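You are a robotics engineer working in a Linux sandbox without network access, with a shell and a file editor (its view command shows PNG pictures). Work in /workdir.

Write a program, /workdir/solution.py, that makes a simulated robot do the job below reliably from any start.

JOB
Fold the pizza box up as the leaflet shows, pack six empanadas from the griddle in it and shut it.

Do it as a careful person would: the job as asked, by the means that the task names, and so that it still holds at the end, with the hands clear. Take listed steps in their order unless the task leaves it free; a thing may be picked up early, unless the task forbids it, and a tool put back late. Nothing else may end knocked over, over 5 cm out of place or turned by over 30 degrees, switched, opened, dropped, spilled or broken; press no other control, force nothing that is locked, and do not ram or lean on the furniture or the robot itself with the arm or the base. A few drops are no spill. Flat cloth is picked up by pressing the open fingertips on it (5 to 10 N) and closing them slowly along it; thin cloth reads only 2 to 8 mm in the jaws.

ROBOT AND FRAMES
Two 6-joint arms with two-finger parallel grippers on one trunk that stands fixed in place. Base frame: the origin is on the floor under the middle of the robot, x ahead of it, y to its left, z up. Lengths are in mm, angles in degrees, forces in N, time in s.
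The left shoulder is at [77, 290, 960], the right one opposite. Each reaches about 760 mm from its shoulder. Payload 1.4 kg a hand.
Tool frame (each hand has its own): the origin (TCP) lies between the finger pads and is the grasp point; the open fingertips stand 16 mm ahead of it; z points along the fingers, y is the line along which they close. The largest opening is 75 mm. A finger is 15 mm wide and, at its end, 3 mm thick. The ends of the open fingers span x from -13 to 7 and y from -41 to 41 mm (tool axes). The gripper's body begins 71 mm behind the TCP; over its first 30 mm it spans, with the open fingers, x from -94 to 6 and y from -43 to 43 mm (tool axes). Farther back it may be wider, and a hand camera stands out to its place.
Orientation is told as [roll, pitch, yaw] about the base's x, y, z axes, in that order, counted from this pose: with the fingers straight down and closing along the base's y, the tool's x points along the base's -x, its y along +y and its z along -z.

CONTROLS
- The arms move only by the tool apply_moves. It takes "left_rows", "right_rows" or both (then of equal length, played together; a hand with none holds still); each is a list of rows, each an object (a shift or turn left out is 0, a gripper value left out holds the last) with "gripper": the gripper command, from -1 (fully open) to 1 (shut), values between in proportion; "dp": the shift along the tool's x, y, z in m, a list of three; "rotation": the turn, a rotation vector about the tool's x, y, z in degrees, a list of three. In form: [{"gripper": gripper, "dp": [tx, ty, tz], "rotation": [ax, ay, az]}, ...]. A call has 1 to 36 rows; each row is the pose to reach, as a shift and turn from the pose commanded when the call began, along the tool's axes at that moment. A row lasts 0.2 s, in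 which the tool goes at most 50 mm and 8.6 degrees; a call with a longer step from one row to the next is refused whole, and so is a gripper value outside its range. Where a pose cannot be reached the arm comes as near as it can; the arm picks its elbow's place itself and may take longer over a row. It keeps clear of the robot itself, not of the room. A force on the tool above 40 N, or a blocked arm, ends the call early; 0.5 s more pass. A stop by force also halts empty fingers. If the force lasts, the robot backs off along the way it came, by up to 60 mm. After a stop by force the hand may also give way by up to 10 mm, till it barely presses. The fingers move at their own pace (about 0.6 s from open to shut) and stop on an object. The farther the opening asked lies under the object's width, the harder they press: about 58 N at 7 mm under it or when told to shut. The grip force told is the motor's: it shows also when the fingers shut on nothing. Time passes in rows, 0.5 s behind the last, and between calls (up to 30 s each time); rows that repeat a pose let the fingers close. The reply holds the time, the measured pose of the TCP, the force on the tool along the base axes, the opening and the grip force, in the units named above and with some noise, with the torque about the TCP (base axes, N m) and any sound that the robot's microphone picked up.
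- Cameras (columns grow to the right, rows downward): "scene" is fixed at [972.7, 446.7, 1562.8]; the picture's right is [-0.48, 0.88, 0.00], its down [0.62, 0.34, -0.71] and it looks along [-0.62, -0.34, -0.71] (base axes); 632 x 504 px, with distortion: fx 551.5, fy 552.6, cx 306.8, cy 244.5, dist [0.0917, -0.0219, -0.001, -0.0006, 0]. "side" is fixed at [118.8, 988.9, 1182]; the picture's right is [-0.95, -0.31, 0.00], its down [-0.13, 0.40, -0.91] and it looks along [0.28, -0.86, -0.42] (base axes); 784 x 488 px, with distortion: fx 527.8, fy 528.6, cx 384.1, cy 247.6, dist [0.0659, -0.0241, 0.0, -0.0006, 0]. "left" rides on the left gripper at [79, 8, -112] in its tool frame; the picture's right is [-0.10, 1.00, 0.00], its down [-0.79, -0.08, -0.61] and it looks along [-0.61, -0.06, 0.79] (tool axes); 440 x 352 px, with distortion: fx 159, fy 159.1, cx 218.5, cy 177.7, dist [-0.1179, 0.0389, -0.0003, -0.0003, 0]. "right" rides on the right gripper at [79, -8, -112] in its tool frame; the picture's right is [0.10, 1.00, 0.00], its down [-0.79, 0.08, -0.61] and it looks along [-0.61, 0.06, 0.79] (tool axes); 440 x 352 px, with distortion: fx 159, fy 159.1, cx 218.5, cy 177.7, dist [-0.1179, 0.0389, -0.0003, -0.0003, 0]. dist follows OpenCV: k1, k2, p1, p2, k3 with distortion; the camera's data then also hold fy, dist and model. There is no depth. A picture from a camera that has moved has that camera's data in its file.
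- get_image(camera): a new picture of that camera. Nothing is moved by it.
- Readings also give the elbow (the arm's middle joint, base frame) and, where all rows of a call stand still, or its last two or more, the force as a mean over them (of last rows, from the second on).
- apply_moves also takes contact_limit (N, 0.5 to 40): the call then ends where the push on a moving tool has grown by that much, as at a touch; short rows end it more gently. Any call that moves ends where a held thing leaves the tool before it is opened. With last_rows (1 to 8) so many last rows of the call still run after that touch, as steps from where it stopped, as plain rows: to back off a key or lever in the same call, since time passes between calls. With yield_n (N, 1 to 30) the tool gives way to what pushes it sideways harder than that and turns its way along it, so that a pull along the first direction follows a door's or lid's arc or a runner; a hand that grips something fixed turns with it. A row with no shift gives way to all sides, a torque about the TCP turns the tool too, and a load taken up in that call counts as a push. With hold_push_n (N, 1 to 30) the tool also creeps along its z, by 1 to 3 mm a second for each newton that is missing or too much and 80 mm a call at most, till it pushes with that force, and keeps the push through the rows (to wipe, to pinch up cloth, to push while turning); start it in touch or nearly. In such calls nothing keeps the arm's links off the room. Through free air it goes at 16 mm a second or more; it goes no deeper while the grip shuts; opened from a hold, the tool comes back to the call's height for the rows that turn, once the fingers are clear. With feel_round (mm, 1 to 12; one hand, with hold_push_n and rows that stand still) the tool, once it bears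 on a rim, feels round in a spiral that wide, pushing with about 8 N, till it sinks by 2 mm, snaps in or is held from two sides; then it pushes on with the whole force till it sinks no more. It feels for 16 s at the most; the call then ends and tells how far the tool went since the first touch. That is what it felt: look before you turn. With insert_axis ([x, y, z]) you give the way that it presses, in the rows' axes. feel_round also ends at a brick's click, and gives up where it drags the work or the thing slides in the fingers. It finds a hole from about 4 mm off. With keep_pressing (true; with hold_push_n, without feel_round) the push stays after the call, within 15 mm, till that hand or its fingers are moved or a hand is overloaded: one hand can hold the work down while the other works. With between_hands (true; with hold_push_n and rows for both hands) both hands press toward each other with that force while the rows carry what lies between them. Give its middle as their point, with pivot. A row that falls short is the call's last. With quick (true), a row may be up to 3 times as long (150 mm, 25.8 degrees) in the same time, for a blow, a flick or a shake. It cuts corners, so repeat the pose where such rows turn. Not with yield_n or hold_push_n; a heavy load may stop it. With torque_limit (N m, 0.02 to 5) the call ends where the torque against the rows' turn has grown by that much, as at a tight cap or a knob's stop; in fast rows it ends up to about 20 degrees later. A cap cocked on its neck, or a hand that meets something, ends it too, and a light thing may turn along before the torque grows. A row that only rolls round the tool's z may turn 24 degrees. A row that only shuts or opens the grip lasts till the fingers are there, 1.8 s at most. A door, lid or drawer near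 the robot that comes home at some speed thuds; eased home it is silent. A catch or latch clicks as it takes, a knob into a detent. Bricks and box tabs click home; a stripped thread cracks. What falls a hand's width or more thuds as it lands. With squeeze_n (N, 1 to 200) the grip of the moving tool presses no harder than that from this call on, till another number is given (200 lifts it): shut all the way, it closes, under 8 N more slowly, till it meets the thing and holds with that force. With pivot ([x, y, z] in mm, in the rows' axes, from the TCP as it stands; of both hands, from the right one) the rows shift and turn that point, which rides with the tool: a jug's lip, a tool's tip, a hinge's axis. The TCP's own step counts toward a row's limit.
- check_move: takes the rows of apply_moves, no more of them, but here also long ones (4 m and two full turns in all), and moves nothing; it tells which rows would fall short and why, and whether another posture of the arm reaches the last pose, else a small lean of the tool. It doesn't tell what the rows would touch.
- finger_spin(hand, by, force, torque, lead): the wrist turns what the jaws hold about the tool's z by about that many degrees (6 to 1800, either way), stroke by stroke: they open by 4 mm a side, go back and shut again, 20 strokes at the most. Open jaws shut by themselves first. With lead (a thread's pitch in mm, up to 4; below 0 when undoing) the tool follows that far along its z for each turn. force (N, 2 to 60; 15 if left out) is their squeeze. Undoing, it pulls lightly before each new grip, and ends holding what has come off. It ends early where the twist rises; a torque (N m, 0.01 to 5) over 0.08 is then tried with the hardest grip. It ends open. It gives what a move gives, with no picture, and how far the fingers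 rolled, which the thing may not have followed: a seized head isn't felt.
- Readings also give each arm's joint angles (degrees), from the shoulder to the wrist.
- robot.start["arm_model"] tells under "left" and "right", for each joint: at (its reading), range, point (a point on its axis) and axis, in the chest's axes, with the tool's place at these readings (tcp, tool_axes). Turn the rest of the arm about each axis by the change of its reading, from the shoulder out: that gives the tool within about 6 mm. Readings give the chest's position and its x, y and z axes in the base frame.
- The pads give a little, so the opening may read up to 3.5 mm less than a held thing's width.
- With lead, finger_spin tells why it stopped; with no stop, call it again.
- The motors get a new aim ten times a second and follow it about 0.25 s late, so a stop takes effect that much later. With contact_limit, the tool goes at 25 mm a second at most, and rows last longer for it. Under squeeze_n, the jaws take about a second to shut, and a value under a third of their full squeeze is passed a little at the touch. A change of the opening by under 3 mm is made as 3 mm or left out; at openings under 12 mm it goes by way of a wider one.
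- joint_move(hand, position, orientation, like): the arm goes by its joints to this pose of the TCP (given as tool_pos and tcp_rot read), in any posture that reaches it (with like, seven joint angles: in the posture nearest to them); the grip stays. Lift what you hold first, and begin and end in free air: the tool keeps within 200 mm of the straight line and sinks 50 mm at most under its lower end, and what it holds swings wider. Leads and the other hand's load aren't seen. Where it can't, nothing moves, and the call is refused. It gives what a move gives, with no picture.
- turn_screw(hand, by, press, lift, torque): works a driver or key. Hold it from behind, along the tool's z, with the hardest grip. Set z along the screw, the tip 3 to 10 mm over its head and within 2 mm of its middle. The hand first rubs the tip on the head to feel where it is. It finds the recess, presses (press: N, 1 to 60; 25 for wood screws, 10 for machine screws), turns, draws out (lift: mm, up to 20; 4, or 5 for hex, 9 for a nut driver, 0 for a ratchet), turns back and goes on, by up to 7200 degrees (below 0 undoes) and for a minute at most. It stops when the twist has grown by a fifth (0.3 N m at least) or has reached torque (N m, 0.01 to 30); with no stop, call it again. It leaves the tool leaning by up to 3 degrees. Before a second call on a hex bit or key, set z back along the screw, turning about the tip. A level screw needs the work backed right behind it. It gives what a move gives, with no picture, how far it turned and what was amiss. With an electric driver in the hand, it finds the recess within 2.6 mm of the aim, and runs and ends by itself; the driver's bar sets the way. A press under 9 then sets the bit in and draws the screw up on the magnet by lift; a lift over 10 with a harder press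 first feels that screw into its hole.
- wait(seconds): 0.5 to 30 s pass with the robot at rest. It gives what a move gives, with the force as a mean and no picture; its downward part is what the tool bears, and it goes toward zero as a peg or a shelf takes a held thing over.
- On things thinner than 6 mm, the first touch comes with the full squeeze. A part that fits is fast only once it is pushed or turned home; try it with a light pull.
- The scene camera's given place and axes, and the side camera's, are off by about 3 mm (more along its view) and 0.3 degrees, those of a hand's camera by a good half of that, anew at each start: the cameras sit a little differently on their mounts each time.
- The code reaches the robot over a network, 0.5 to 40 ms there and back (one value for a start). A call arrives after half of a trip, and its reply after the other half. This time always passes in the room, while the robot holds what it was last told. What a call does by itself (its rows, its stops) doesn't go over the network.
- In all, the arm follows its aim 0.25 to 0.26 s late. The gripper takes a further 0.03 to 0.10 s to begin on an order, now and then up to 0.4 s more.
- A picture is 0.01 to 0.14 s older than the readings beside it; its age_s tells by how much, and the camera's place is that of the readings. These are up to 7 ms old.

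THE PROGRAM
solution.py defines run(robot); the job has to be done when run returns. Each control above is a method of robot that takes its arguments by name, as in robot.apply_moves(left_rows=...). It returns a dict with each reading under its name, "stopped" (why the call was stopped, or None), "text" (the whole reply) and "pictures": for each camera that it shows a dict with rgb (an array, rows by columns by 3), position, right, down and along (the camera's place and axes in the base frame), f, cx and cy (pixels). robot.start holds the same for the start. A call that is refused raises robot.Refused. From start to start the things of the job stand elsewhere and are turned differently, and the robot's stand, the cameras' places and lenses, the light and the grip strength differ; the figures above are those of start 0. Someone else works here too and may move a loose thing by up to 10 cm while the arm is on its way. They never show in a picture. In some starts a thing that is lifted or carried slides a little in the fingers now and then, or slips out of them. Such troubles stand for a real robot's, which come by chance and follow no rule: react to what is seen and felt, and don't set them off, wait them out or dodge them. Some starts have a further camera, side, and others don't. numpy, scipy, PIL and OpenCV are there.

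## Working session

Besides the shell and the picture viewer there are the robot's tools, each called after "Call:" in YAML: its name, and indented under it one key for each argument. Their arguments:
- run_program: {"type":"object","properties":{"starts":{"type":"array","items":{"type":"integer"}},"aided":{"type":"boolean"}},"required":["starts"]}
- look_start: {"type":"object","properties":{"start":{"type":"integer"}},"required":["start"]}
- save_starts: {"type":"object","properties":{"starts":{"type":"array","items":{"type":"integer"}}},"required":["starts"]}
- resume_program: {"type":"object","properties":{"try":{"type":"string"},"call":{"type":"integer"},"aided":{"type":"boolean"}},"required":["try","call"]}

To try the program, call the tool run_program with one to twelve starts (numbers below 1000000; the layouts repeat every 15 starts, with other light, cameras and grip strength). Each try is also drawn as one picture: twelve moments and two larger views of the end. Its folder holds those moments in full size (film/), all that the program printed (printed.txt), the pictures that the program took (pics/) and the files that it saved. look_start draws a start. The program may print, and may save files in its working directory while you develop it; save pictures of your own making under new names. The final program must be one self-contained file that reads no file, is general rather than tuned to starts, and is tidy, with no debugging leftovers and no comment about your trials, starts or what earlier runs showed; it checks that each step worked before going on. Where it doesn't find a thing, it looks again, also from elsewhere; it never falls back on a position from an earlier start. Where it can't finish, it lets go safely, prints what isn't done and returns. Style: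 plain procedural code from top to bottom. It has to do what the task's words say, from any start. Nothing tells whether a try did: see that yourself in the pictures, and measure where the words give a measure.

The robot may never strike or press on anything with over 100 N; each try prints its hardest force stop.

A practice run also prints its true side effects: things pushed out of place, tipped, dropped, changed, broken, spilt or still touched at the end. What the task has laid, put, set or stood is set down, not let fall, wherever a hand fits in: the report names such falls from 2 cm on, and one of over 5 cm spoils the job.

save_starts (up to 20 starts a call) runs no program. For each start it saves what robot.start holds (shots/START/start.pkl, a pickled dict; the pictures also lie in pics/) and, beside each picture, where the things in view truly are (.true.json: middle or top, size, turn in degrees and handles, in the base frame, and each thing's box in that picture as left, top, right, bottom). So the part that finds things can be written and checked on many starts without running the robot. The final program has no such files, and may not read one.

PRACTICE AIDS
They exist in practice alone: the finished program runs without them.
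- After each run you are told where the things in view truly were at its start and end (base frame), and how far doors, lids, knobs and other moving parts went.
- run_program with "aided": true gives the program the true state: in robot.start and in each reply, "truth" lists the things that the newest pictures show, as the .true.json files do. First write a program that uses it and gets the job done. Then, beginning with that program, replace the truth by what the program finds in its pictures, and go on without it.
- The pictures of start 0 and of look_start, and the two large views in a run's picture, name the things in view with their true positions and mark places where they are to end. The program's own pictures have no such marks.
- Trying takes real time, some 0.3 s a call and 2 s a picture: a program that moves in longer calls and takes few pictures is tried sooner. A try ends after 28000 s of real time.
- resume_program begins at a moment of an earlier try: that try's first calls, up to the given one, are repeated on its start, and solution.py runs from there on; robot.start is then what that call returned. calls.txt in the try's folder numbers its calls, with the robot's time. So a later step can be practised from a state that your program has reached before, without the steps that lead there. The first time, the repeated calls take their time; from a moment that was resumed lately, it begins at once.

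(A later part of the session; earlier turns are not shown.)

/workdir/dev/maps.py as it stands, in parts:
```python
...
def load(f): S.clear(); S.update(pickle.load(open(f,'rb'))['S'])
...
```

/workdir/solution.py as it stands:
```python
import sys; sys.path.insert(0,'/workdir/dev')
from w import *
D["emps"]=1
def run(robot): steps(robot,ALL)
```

```bash
cd /workdir; for r in 080 081 082 083 087; do echo "== $r"; tail -n +3 runs/${r}*/solution.py | head -24 | cut -c1-230; cat runs/${r}*/log.txt | grep -v '^\.\|^[0-9]* *mv\|^ ' | cut -c1-420 | tail -12; done
```

```text
== 080
def run(robot):
    begin(robot); h='right'; setbox([0,0],0)
    def rd(): return '%.1f/%.1f'%(S['r'][h+'_gripper_width'],S['r'][h+'_grasp_force'])
    try:
        mv('left',([350,300,200],ori(0),75))
        for k,(x,y,a) in enumerate(((565,-129,4),(563,-207,-3),(462,-127,-4),(460,-205,5),(359,-125,3),(358,-203,-6))):
            R=ori(a,0,-30); P=np.array([x+4,y,8.]); F=[]
            mv(h,(P+[0,0,50],R,60),squeeze_n=200); mv(h,(P,R,60),step=15)
            seq=([42]*3,[42]*3,[47,46,45,44,43,42,42],[42]*3,[42]*3,[42]*3)[k]
            if k==3: mv(h,(P,R,60),squeeze_n=3)
            for i in range(12 if k!=4 else 6):
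                mv(h,*[(P,R,(48,60,48,48,48,45.2)[k])]*3); o=S['r'][h+'_gripper_width']
                mv(h,*[(P,R,w-(k==4)*i*1.5) for w in seq]); F.append('%.1f>'%o+rd())
            snap(h); wait(.5)
            plog(k,*F); plog([(e['centre'],e['size'],e['yaw'],e['tilt']) for e in empanadas() if np.hypot(e['centre'][0]-x,e['centre'][1]-y)<30])
            mv(h,*[(P,R,60)]*2,(P+[0,0,50],R,60)); snap(h)
    except Far: pass
    save()
0 48.0>42.2/1.4 48.2>41.8/0.0 47.7>41.8/0.2 47.7>41.8/0.0 47.7>41.8/0.0 47.7>41.8/0.1 47.7>41.8/0.0 47.7>41.8/0.1 47.7>41.8/0.0 47.7>41.8/0.1 47.7>41.8/0.1 47.7>41.8/0.0
[([565.0, -131.0, 757.0], [83.0, 43.0, 27.0], 4.0, 0)]
1 59.8>42.0/0.3 60.1>42.2/0.7 60.3>41.8/0.1 59.8>41.8/0.1 59.8>41.8/0.2 59.8>41.8/0.0 59.8>41.8/0.1 59.8>41.8/0.1 59.8>41.8/0.0 59.8>41.8/0.0 59.8>41.8/0.1 59.8>41.8/0.2
[([564.0, -206.0, 757.0], [83.0, 43.0, 27.0], -3.0, 0)]
2 48.0>41.8/0.0 48.0>41.8/0.2 48.0>41.8/0.1 47.7>41.8/0.0 47.7>41.8/0.0 47.7>41.8/0.1 47.7>41.8/0.1 47.7>41.8/0.4 47.7>41.8/0.1 47.7>41.8/0.0 47.7>41.8/0.1 47.7>41.8/0.1
[]
3 46.6>40.7/0.2 47.7>41.8/0.3 47.7>40.7/0.1 47.7>40.7/0.0 47.7>41.8/0.0 48.0>42.0/0.2 48.0>42.0/0.6 48.0>42.0/0.0 48.2>42.2/0.1 48.2>42.2/0.0 48.2>42.2/0.1 48.2>42.2/0.9
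[([454.0, -206.0, 757.0], [83.0, 43.0, 27.0], 20.0, 0)]
4 48.2>42.5/0.9 48.4>40.9/2.9 47.7>39.8/5.6 47.7>38.1/0.0 48.0>36.1/0.0 48.0>33.0/4.7
[([359.0, -122.0, 757.0], [83.0, 43.0, 27.0], 4.0, 0)]
5 45.1>42.0/1.4 45.1>42.2/1.4 45.3>41.8/0.0 44.9>41.8/0.0 44.9>41.8/0.0 44.9>41.8/0.0 44.9>41.8/0.1 44.9>41.8/0.0 44.9>41.8/0.1 44.9>41.8/0.0 44.9>41.8/0.0 44.9>41.8/0.1
[([358.0, -201.0, 757.0], [83.0, 43.0, 27.0], -7.0, 0)]
== 081
def run(robot):
    begin(robot); h='right'; setbox([0,0],0)
    def rd(): return '%.1f/%.1f'%(S['r'][h+'_gripper_width'],S['r'][h+'_grasp_force'])
    try:
        mv('left',([350,300,200],ori(0),75))
        for k,(x,y,a) in enumerate(((565,-129,4),(563,-207,-3),(462,-127,-4),(460,-205,5),(359,-125,3),(358,-203,-6))):
            R=ori(a,0,-30); P=np.array([x+4,y,(12,8,10,10,12,12.)[k]]); F=[]
            mv(h,(P+[0,0,50],R,60),squeeze_n=200); snap(h); wait(.5)
            if not [e for e in empanadas() if np.hypot(e['centre'][0]-x,e['centre'][1]-y)<6]: plog(k,'moved'); continue
            if k not in(2,3): mv(h,(P,R,60),step=15)
            for i in range(12):
                if k==0: mv(h,*[(P,R,48)]*3); mv(h,*[(P,R,42)]*3)
                if k==1: mv(h,*[(P,R,50)]*3); mv(h,*[(P,R,44 if i<10 else 42)]*3)
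                if k in(2,3):
                    w=(41,40)[k-2]; mv(h,*[(P,R,50)]*2*(i>0),(P+[0,0,30],R,50)); mv(h,*[(P+[0,0,30],R,w)]*2); F.append('|'+rd()); mv(h,(P+[0,0,8],R,w),step=5); F.append(rd()); mv(h,(P,R,w),step=4); F.append('z%.0f'%tipnow(h,0)[2])
                    if i>5: break
                if k==4: mv(h,*[(P,R,60)]*2,squeeze_n=4); mv(h,(P,R,0,0,1))
                if k==5: mv(h,*[(P,R,45.2)]*2,*[(P,R,41.2)]*3)
                F.append(rd())
            plog(k,*F)
            mv(h,*[(P,R,60)]*2,(P+[0,0,50],R,60))
    except Far: pass
    save()
0 42.2/0.8 41.8/0.0 41.8/0.1 41.8/0.0 41.8/0.0 41.8/0.1 41.8/0.1 41.8/0.0 41.8/0.0 41.8/0.0 41.8/0.0 41.8/0.2
1 43.8/0.1 43.8/0.6 43.8/0.1 43.8/0.2 43.8/0.0 43.8/0.2 43.8/0.0 43.8/0.0 43.8/0.0 43.8/0.5 42.0/1.0 42.2/0.9
2 |41.1/0.0 41.1/0.0 z20 41.4/0.6 |41.1/0.1 41.4/0.1 z20 41.4/0.3 |41.4/0.0 41.4/0.1 z21 40.7/0.4 |40.7/0.0 40.7/0.3 z20 40.9/1.1 |40.7/0.1 40.7/0.0 z19 40.9/1.0 |40.9/0.0 40.9/0.0 z17 40.9/0.2 |40.9/0.0 40.9/0.0 z16
3 |40.0/0.0 40.0/0.1 z20 40.3/1.4 |40.0/0.1 40.0/0.1 z21 40.3/0.2 |40.3/0.0 40.3/0.2 z20 39.8/0.2 |39.8/0.0 39.8/0.0 z14 39.8/0.5 |39.8/0.0 39.8/0.1 z14 39.8/0.0 |39.8/0.1 39.8/0.1 z13 39.8/0.2 |39.8/0.1 39.8/0.0 z13
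4 38.9/9.5 38.9/9.9 38.9/9.7 38.9/9.9 38.9/9.8 38.9/10.1 38.9/9.8 38.9/9.6 38.9/10.1 38.9/9.7 38.9/9.6 38.9/10.0
5 41.4/2.4 39.8/5.5 41.1/2.2 41.4/0.0 41.4/0.0 41.4/0.1 41.4/0.1 41.4/0.0 41.4/0.0 41.4/0.1 41.4/0.1 41.4/0.0
== 082
def run(robot):
    begin(robot); h='right'; setbox([0,0],0)
    def g(w,n=1,**k):
        t=S['r']['clock']; r=S['r']=robot.apply_moves(right_rows=[dict(gripper=1-w/37.5)]*n,**k); return '%.1f/%.1f(%.1f)'%(r[h+'_gripper_width'],r[h+'_grasp_force'],r['clock']-t)
    def w8(t):
        r=S['r']=robot.wait(seconds=t); return '>%.1f/%.1f'%(r[h+'_gripper_width'],r[h+'_grasp_force'])
    for sq in(200,7,4,2,1):
        for to in(40.5,20,0):
            F=[]
            for i in range(3): g(60,squeeze_n=sq); F.append(g(to)+w8(1))
            plog(sq,to,*F)
    mv('left',([350,300,200],ori(0),75))
    for k,(x,y,a) in enumerate(((565,-129,4),(563,-207,-3),(462,-127,-4),(460,-205,5),(359,-125,3),(358,-203,-6))):
        R=ori(a,0,-30); P=np.array([x+4,y,10.]); F=[]
        mv(h,(P+[0,0,50],R,60),squeeze_n=200); snap(h); wait(.5)
        if not [e for e in empanadas() if np.hypot(e['centre'][0]-x,e['centre'][1]-y)<6]: plog(k,'moved'); continue
        mv(h,(P,R,60),step=15); sq,to=((4,0),(4,40.5),(1,40.5),(7,40.5),(1,0),(2,39.5))[k]
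        for i in range(10): g(60,squeeze_n=sq); F.append(g(to)+w8(1.5))
        plog(k,sq,to,*F)
        mv(h,*[(P,R,60)]*2,(P+[0,0,50],R,60))
2 40.5 41.4/0.1(1.8)>41.4/0.1 41.4/0.0(1.7)>41.4/0.0 39.4/0.1(1.8)>39.4/0.1
2 20 20.5/0.0(3.2)>20.5/0.0 18.5/0.0(3.1)>18.5/0.1 19.6/0.0(3.1)>19.6/0.1
2 0 0.0/19.5(4.3)>0.0/20.3 0.0/0.1(4.3)>0.0/0.0 0.0/2.4(4.3)>0.0/1.9
1 40.5 40.9/0.1(1.7)>40.9/0.1 38.9/0.1(1.8)>38.9/0.1 40.9/0.0(1.7)>40.9/0.0
1 20 18.0/0.2(3.2)>17.8/0.0 20.5/0.1(3.2)>20.5/0.0 20.5/0.0(3.4)>20.5/0.0
1 0 0.0/44.2(4.1)>0.0/44.4 0.0/7.2(4.3)>0.0/6.8 0.0/4.8(4.3)>0.0/5.1
0 4 0 39.8/5.0(2.6)>39.8/4.9 40.3/4.0(2.0)>40.3/4.4 40.3/4.4(2.0)>40.3/4.4 40.3/4.2(2.0)>40.3/4.1 40.5/3.8(2.0)>40.5/3.8 40.5/4.2(1.9)>40.5/3.9 40.5/3.9(1.9)>40.5/4.0 40.5/4.0(1.9)>40.5/3.6 40.9/2.8(1.9)>40.9/2.7 38.9/8.9(1.9)>34.1/13.1
1 4 40.5 39.2/9.7(2.1)>39.2/9.3 40.7/12.3(1.7)>38.9/9.8 40.5/10.6(1.8)>38.9/9.5 40.5/10.9(1.8)>38.9/9.7 40.3/10.3(1.8)>38.9/9.7 40.3/4.4(1.8)>40.3/4.2 39.6/6.0(2.0)>39.6/5.8 40.0/4.6(1.8)>40.3/4.4 39.6/6.2(2.0)>39.6/6.0 40.9/2.2(1.9)>38.9/10.4
2 1 40.5 42.0/0.7(2.0)>42.0/1.3 41.4/1.8(1.7)>41.4/1.7 41.8/1.5(1.7)>41.8/1.4 41.8/1.2(1.7)>41.8/1.2 41.4/1.9(1.7)>41.4/2.0 42.5/0.9(1.7)>42.5/0.4 40.7/0.1(2.7)>40.7/0.1 40.7/0.1(1.7)>40.7/0.1 40.7/0.1(1.7)>40.7/0.1 38.7/0.0(1.9)>38.7/0.1
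3 7 40.5 39.2/4.8(1.8)>39.2/5.0 40.0/3.6(1.8)>40.0/4.1 39.6/5.3(1.8)>39.6/5.7 39.4/6.5(2.0)>39.4/6.8 40.3/4.2(1.9)>40.3/4.1 39.8/5.6(1.9)>39.8/5.6 39.6/6.2(2.2)>39.6/6.8 40.5/3.0(1.9)>40.9/0.2 40.9/0.1(1.7)>40.9/0.0 42.0/0.1(1.8)>42.0/0.1
4 1 0 41.4/1.9(2.0)>41.4/2.1 41.6/1.4(1.9)>41.6/1.1 41.8/1.0(1.8)>41.8/1.2 41.1/1.9(1.9)>41.1/1.7 42.2/0.7(1.9)>42.2/0.6 39.6/6.0(1.9)>36.1/14.6 39.2/1.0(2.1)>39.2/0.7 39.4/0.8(2.2)>39.4/0.9 38.7/2.0(2.1)>38.7/2.0 38.3/3.1(2.2)>38.3/3.6
5 2 39.5 41.6/1.6(1.9)>41.6/1.8 40.9/2.6(1.9)>40.9/2.6 41.4/1.9(1.9)>41.4/2.0 41.6/1.7(1.9)>41.6/1.5 41.1/2.2(1.9)>41.1/2.6 41.4/2.3(2.0)>41.4/2.1 40.3/3.8(2.2)>40.3/4.0 40.3/4.5(1.8)>40.3/4.9 41.6/1.4(2.0)>41.6/2.0 41.8/1.2(2.0)>41.8/1.3
== 083
def run(robot):
    begin(robot); h='right'; setbox([0,0],0)
    def g(w,n=1,e=0,**k):
        r=S['r']=robot.apply_moves(right_rows=[dict(gripper=1-w/37.5,dp=[e,0,0])]*n,**k); return r
    f=lambda r,t: '%.2f:%.1f/%.1f'%(r['clock']-t,r[h+'_gripper_width'],r[h+'_grasp_force'])
    r=robot.check_move(right_rows=[dict(dp=[0,0,0])]); plog(list(r.keys()),r['text'][:300])
    poll=(lambda: robot.check_move(right_rows=[dict(dp=[0,0,0])])) if h+'_gripper_width' in r else (lambda: robot.get_image(camera='right'))
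    for e in(0,1e-4,1e-3):
        g(60,squeeze_n=2); t=S['r']['clock']; F=[f(g(0,1,e),t)]
        for i in range(8): time.sleep(.07); F.append(f(poll(),t))
        F.append(f(robot.wait(seconds=.5),t)); F.append(f(robot.wait(seconds=.5),t)); plog(e,*F)
['stopped', 'text', 'every row is in reach', 'truth', 'pictures'] every row is in reach
== 087
from collections import Counter
def run(robot):
    begin(robot); h='right'; setbox([0,0],0); D=[]
    def g(w,e=0,**k):
        t=S['r']['clock']; r=S['r']=robot.apply_moves(right_rows=[dict(gripper=1-w/37.5,dp=[e,0,0])],**k); return r[h+'_gripper_width'],r[h+'_grasp_force'],r['clock']-t
    def w8():
        r=S['r']=robot.wait(seconds=.5); return r[h+'_gripper_width'],r[h+'_grasp_force']
    for e in(0,1.5e-3):
        C=Counter()
        for i in range(40): g(48,-e); w8(); C['%.1f(%.1f)'%g(42,e)[::2]]+=1
        plog('air',e,dict(C))
    mv('left',([350,300,200],ori(0),75))
    for k,(x,y,a) in enumerate(((565,-129,4),(563,-207,-3),(462,-127,-4),(460,-205,5),(359,-125,3),(358,-203,-6))):
        R=ori(a,0,-30*(k<4)); P=np.array([x+4*(k<4),y,10.])
        mv(h,(P+[0,0,50],R,60),squeeze_n=200); snap(h); wait(.5)
        if not [e for e in empanadas() if np.hypot(e['centre'][0]-x,e['centre'][1]-y)<6]: plog(k,'moved'); continue
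        out=[]
        if k in(0,1,5):
            mv(h,(P,R,60),step=15); n=0
            for i in range(14):
                g(48,-1.5e-3); w8(); a=g(41.6,1.5e-3); b=w8(); out.append('%.1f/%.1f(%.1f)>%.1f/%.1f'%(*a,*b)); n+=b[1]<.3
                if n>1: break
        else:
            for z in((26,23,20,17,14,8),(24,21,18,15,12,8),(26,23,20,17,14,8))[k-2]:
air 0 {'42.0(0.9)': 20, '42.0(1.0)': 10, '42.0(0.8)': 6, '42.0(0.7)': 4}
air 0.0015 {'42.0(0.7)': 9, '42.0(1.2)': 12, '42.0(0.8)': 5, '42.0(1.3)': 14}
0 40.3/4.6(1.2)>40.3/4.5 41.6/1.2(0.8)>41.6/2.4 41.8/1.5(1.2)>41.8/1.8 40.0/4.7(0.7)>40.3/4.7 41.6/1.8(1.3)>41.6/1.8 41.8/1.6(1.3)>41.8/0.7 40.3/4.3(1.2)>40.3/4.2 41.6/1.8(0.7)>41.6/2.2 41.8/1.2(1.3)>41.8/1.7 40.3/4.2(0.7)>40.3/4.3 41.6/1.8(0.7)>41.6/2.0 41.8/1.4(0.7)>41.8/1.5 40.3/4.5(1.2)>40.3/4.4 41.6/1.5(0.8)>41.6/1.7
1 41.8/1.8(1.3)>41.8/1.7 41.8/0.1(1.2)>41.8/0.1 41.8/0.1(0.8)>41.8/0.0
2 z28:31.5/3.9 z25:35.6/1.3 z22:37.2/7.9 z18:40.5/3.3 z15:40.9/2.7 z10:41.4/1.9
3 z27:32.8/2.0 z24:37.2/2.0 z19:40.7/3.8 z16:40.5/3.7 z13:40.9/3.0 z11:40.7/3.5
4 z28:29.7/0.4 z23:34.3/4.0 z22:37.2/3.7 z20:40.3/1.2 z15:40.7/3.4 z10:41.1/2.4
5 41.6/2.2(1.3)>41.6/1.6 41.8/1.7(1.2)>41.8/1.2 40.3/5.4(1.3)>40.3/4.4 41.6/1.9(0.7)>41.6/1.9 41.8/1.2(1.2)>41.8/1.3 40.3/4.3(0.7)>40.3/3.9 41.6/1.8(1.2)>41.6/1.6 41.8/1.3(0.8)>41.8/1.3 41.6/0.0(1.2)>41.6/0.1 41.6/0.0(1.3)>41.6/0.0
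```

```bash
cd /workdir; ls -la runs/085_start6/ | head -20; for f in gs gs2 gs3 gr gx; do echo "== $f"; head -c 700 dev/$f.py; echo; done
```

```text
total 20044
drwxr-xr-x   2 agent agent     4096 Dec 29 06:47 .
drwxr-xr-x 220 agent agent    12288 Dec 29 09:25 ..
-rw-r--r--   1 agent agent 19254744 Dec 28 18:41 D.pkl
-rw-r--r--   1 agent agent     7054 Jan  1  1970 calls.txt
-rw-r--r--   1 agent agent  1233875 Jan  1  1970 film.png
-rw-r--r--   1 agent agent      504 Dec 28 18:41 log.txt
-rw-r--r--   1 agent agent        0 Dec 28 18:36 printed.txt
-rw-r--r--   1 agent agent     1257 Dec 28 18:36 solution.py
== gs
import re,glob,sys,collections
run=sys.argv[1]
st=collections.defaultdict(list)
for f in sorted(glob.glob('/workdir/runs/%s*/log.txt'%run)):
    dent=set()
    for l in open(f):
        m=re.match(r'RES (\d) (\S+) (\S+) (\S+) > (\S+)/(\S+) > (\S+)/(\S+) T(\S+) ?(STOP)?',l)
        if not m: continue
        k=m[1]; a,w1,f1,w2,f2,T=map(float,m.groups()[3:9])
        if k in dent: continue
        st[(m[2],m[3])].append((a,w1,f1,w2,f2,T,bool(m[10])))
        if max(f1,f2)>11: print(f.split('/')[-2],l.strip())
        if max(f1,f2)>14: dent.add(k)
import numpy as np
for k,v in st.items():
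    v=np.array(v,float); print(k,len(v),'w',np.percentile(v[:,3],[0,5,50,95,100]).round(1),'F',np.percentil
== gs2
import re,glob,sys,collections
run=sys.argv[1]
for f in sorted(glob.glob('/workdir/runs/%s*/log.txt'%run)):
    seq=collections.defaultdict(list)
    for l in open(f):
        m=re.match(r'RES (\d) (\S+) (\S+) (\S+) > (\S+)/(\S+) > (\S+)/(\S+) T(\S+) ?(STOP)?',l)
        if m: seq[m[1]].append(m)
    for k,v in seq.items():
        i=next((i for i,m in enumerate(v) if (float(m[7])<41.3 and float(m[8])<1.0) or float(m[6])>14),None)
        print(f.split('/')[-2],k,len(v),i,' | '.join(m[0][6:] for m in v[max(0,i-2):i+2]) if i is not None else '')

== gs3
import re,glob,sys,collections
import numpy as np
run=sys.argv[1]; rows=[]
for f in sorted(glob.glob('/workdir/runs/%s*/log.txt'%run)):
    seq=collections.defaultdict(list)
    for l in open(f):
        m=re.match(r'RES (\d) (\S+) (\S+) (\S+) > (\S+)/(\S+) > (\S+)/(\S+) T(\S+) ?(STOP)?',l)
        if m: seq[m[1]].append(m)
    for k,v in seq.items():
        i=next((i for i,m in enumerate(v) if (float(m[7])<41.3 and float(m[8])<1.0) or float(m[6])>14),99)
        for j,m in enumerate(v): rows.append([float(x) for x in m.groups()[1:9]]+[bool(m[10]),0 if j<i else 1 if j==i else 2])
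r=np.array(rows,float)
for (w0,ask) in sorted(set(map(tuple,r[:,:2]))):
    s=r[(r[:,0]==w0)&(r[:,1]==ask)]; pri
== gr
import re,glob,sys,collections,os
rows=collections.defaultdict(list)
for f in sorted(glob.glob('/workdir/runs/11[12]*/log.txt')):
    d=os.path.dirname(f); T={int(l.split()[0]):float(l.split()[1]) for l in open(d+'/calls.txt') if l[0].isdigit()}
    seq=[]
    for l in open(f):
        if l.startswith('== pack_one'): seq=[]
        m=re.match(r'(\d+) pack_one/close_gently:\d+ r.* w(\d+)/(\d+)',l)
        if m:
            n=int(m[1]); seq.append((int(m[2]),int(m[3]),round(T[n]-T[n-1],1)))
            if len(seq)%2==0: rows[(43.5, 42.3, 41.2, 40.3, 39.4, 38.4, 37.2)[len(seq)//2-1]].append((seq[-2],seq[-1]))
for k,v in rows.items():
    print(k,len(v),sorted(collections.Counter(b[0] for a,b in
== gx
import time,numpy as np
def run(robot):
    f=open('log.txt','w',buffering=1)
    def g(w,**k):
        return robot.apply_moves(right_rows=[dict(gripper=1-w/37.5,**k)],squeeze_n=7.9)
    print(list(robot.get_image(camera='right').keys()),file=f)
    for w0,ask in ((52,42.3),(52,41),(52,43.5),(62,42.3)):
        for i in range(4):
            g(w0); r=robot.wait(seconds=.5); t0=r['clock']; out=['%.1f'%r['right_gripper_width']]
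            r=g(ask,dp=[0,0,.001*(-1)**i]); out.append('%.2f:%.1f'%(r['clock']-t0,r['right_gripper_width']))
            for k in range(4):
                r=robot.wait(seconds=.5); out.append('%.2f:%.1f'%(r['clock']-t0,r['right_gripper_width']))
            print('dp'
```

```bash
cd /workdir; cat > /tmp/f.py <<'E'
import pickle,cv2,numpy as np
D=pickle.load(open('/workdir/runs/085_start6/D.pkl','rb'))
k,t,C,Q,w,f,last=D[0]
cv2.imwrite('/workdir/dev/out/a.png',cv2.resize(np.hstack([C[0][1],C[2][1],last])[...,::-1],None,fx=2.4,fy=2.4))
print([c[0] for c in C],len(Q))
E
python3 /tmp/f.py
```

```text
[53.9, 49.9, 46.0] 22
```

View /workdir/dev/out/a.png

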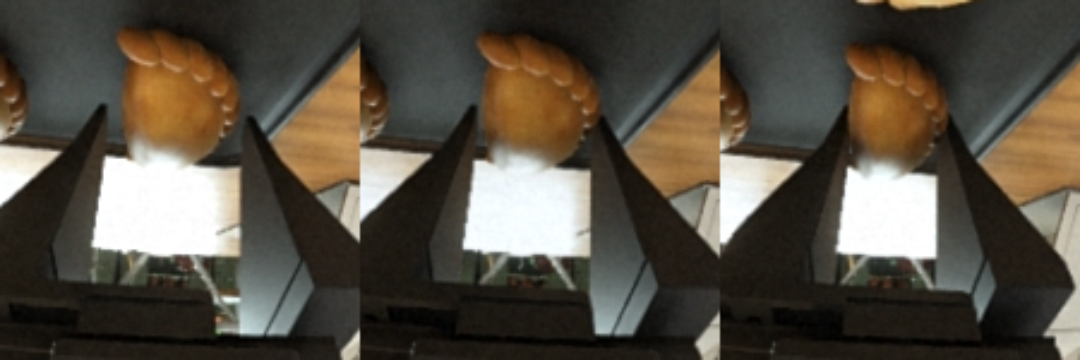

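```bash
cd /workdir; cat > /tmp/f.py <<'E'
import pickle,cv2,numpy as np
D=pickle.load(open('/workdir/runs/085_start6/D.pkl','rb'))
def gap(im,r0,r1):
    a=im[r0:r1].astype(float).mean((0,2)); hi=np.median(a[62:78]); return np.clip((a[25:115]-.4*hi)/(.4*hi),0,1).sum()
for k,t,C,Q,w,f,last in D:
    best=None
    for r0 in range(70,104,2):
        g=[gap(c[1],r0,r0+4) for c in C]+[gap(last,r0,r0+4)]; W=[c[0] for c in C]+[w]
        p=np.polyfit(g,W,1); e=np.abs(np.polyval(p,g)-W).max()
        if best is None or e<best[0]: best=(e,r0,p)
    e,r0,p=best
    print(k,'e%.1f'%e,' '.join('%.1f'%np.polyval(p,gap(q[2],r0,r0+4)) for q in Q),'|',w,f)
E
python3 /tmp/f.py; sed -n 14,30p runs/085_start6/calls.txt
```

```text
0 e0.1 48.5 45.2 45.4 42.7 42.5 42.5 42.5 42.3 40.9 40.2 39.2 39.7 39.6 39.5 39.6 38.7 37.2 38.7 38.1 37.0 36.9 37.0 | 35.2 5.5
0 e0.1 36.5 36.4 35.2 35.3 35.4 34.0 33.9 34.4 34.2 35.3 35.4 35.8 36.0 36.0 36.0 36.0 35.8 35.9 35.9 36.0 36.0 35.8 | 36.3 2.7
0 e0.1 48.4 45.2 45.0 43.8 42.1 40.5 38.7 38.5 36.7 36.6 36.5 36.4 36.5 36.5 36.5 36.6 36.5 36.5 36.5 36.5 36.4 36.5 | 36.3 2.6
0 e0.1 48.2 45.0 45.0 41.9 42.1 40.3 38.6 38.5 36.5 36.4 36.3 36.3 36.1 36.3 36.3 36.3 36.3 36.3 36.2 36.3 36.3 36.5 | 36.3 3.0
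1 e0.1 47.9 45.1 45.2 42.7 42.5 42.4 42.4 42.5 40.9 40.1 39.8 39.9 40.0 40.0 40.0 38.8 38.8 39.4 39.3 39.6 38.6 39.0 | 39.2 4.5
1 e0.1 47.7 47.6 44.9 45.0 42.1 42.0 42.1 40.3 39.8 39.5 40.0 39.6 39.6 39.7 39.6 39.7 39.6 39.7 39.6 39.7 39.8 40.0 | 39.6 4.1
1 e0.1 46.8 46.9 44.1 43.9 41.8 41.7 41.1 40.9 41.0 40.9 40.9 40.9 40.9 41.0 40.9 41.0 41.0 40.9 41.1 40.9 41.0 40.9 | 40.9 1.4
1 e0.1 47.6 44.7 44.6 42.0 41.9 41.9 40.1 39.5 39.4 39.5 39.5 39.7 39.6 39.5 39.5 39.5 39.8 39.6 39.8 39.9 39.5 39.6 | 39.6 3.6
2 e0.1 47.0 46.7 44.0 43.7 42.5 41.6 40.8 40.9 40.9 41.4 41.1 41.0 40.9 41.2 41.1 41.3 41.2 41.2 40.7 41.0 40.9 41.3 | 40.9 2.7
2 e0.1 48.1 48.0 46.7 45.6 45.6 42.4 42.3 41.1 40.7 40.3 40.6 40.8 40.6 40.7 41.1 40.3 40.2 40.5 40.4 40.4 40.6 40.0 | 40.0 4.7
2 e0.2 46.1 45.6 45.4 42.9 43.2 42.2 40.3 40.5 40.7 40.1 40.7 40.4 40.2 40.8 40.6 40.3 40.6 40.4 40.6 40.5 40.3 40.4 | 40.3 4.6
2 e0.2 45.6 45.0 45.0 42.4 42.3 41.4 40.6 40.2 40.3 40.3 40.9 40.4 40.5 40.1 40.6 40.0 40.2 40.3 40.4 40.5 40.5 40.7 | 40.3 4.2
14 12.4 s get_image
15 12.5 s get_image
16 12.6 s get_image
17 12.6 s get_image
18 12.7 s get_image
19 12.8 s get_image
20 12.9 s get_image
21 13.0 s get_image
22 13.1 s get_image
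23 13.2 s get_image
24 13.3 s get_image
25 13.3 s get_image
26 13.4 s get_image
27 13.5 s get_image
28 13.6 s get_image
29 13.7 s get_image
30 13.8 s get_image
```

```bash
cd /workdir; wc -l src/*.py; cat solution.py; ls runs | tail -10
```

```text
  201 src/a_model.py
  333 src/b_sight.py
  169 src/c_motion.py
  148 src/d_survey.py
  268 src/e_flaps.py
  271 src/f_front.py
   11 src/g_wings.py
  227 src/h_pack.py
  152 src/i_lid.py
   37 src/z_run.py
 1817 total
import sys; sys.path.insert(0,'/workdir/dev')
from w import *
D["emps"]=1
def run(robot): steps(robot,ALL)
123_start4
123_start49
124_start0
124_start11
124_start19
124_start34
124_start4
124_start49
124_start5
124_start8
```

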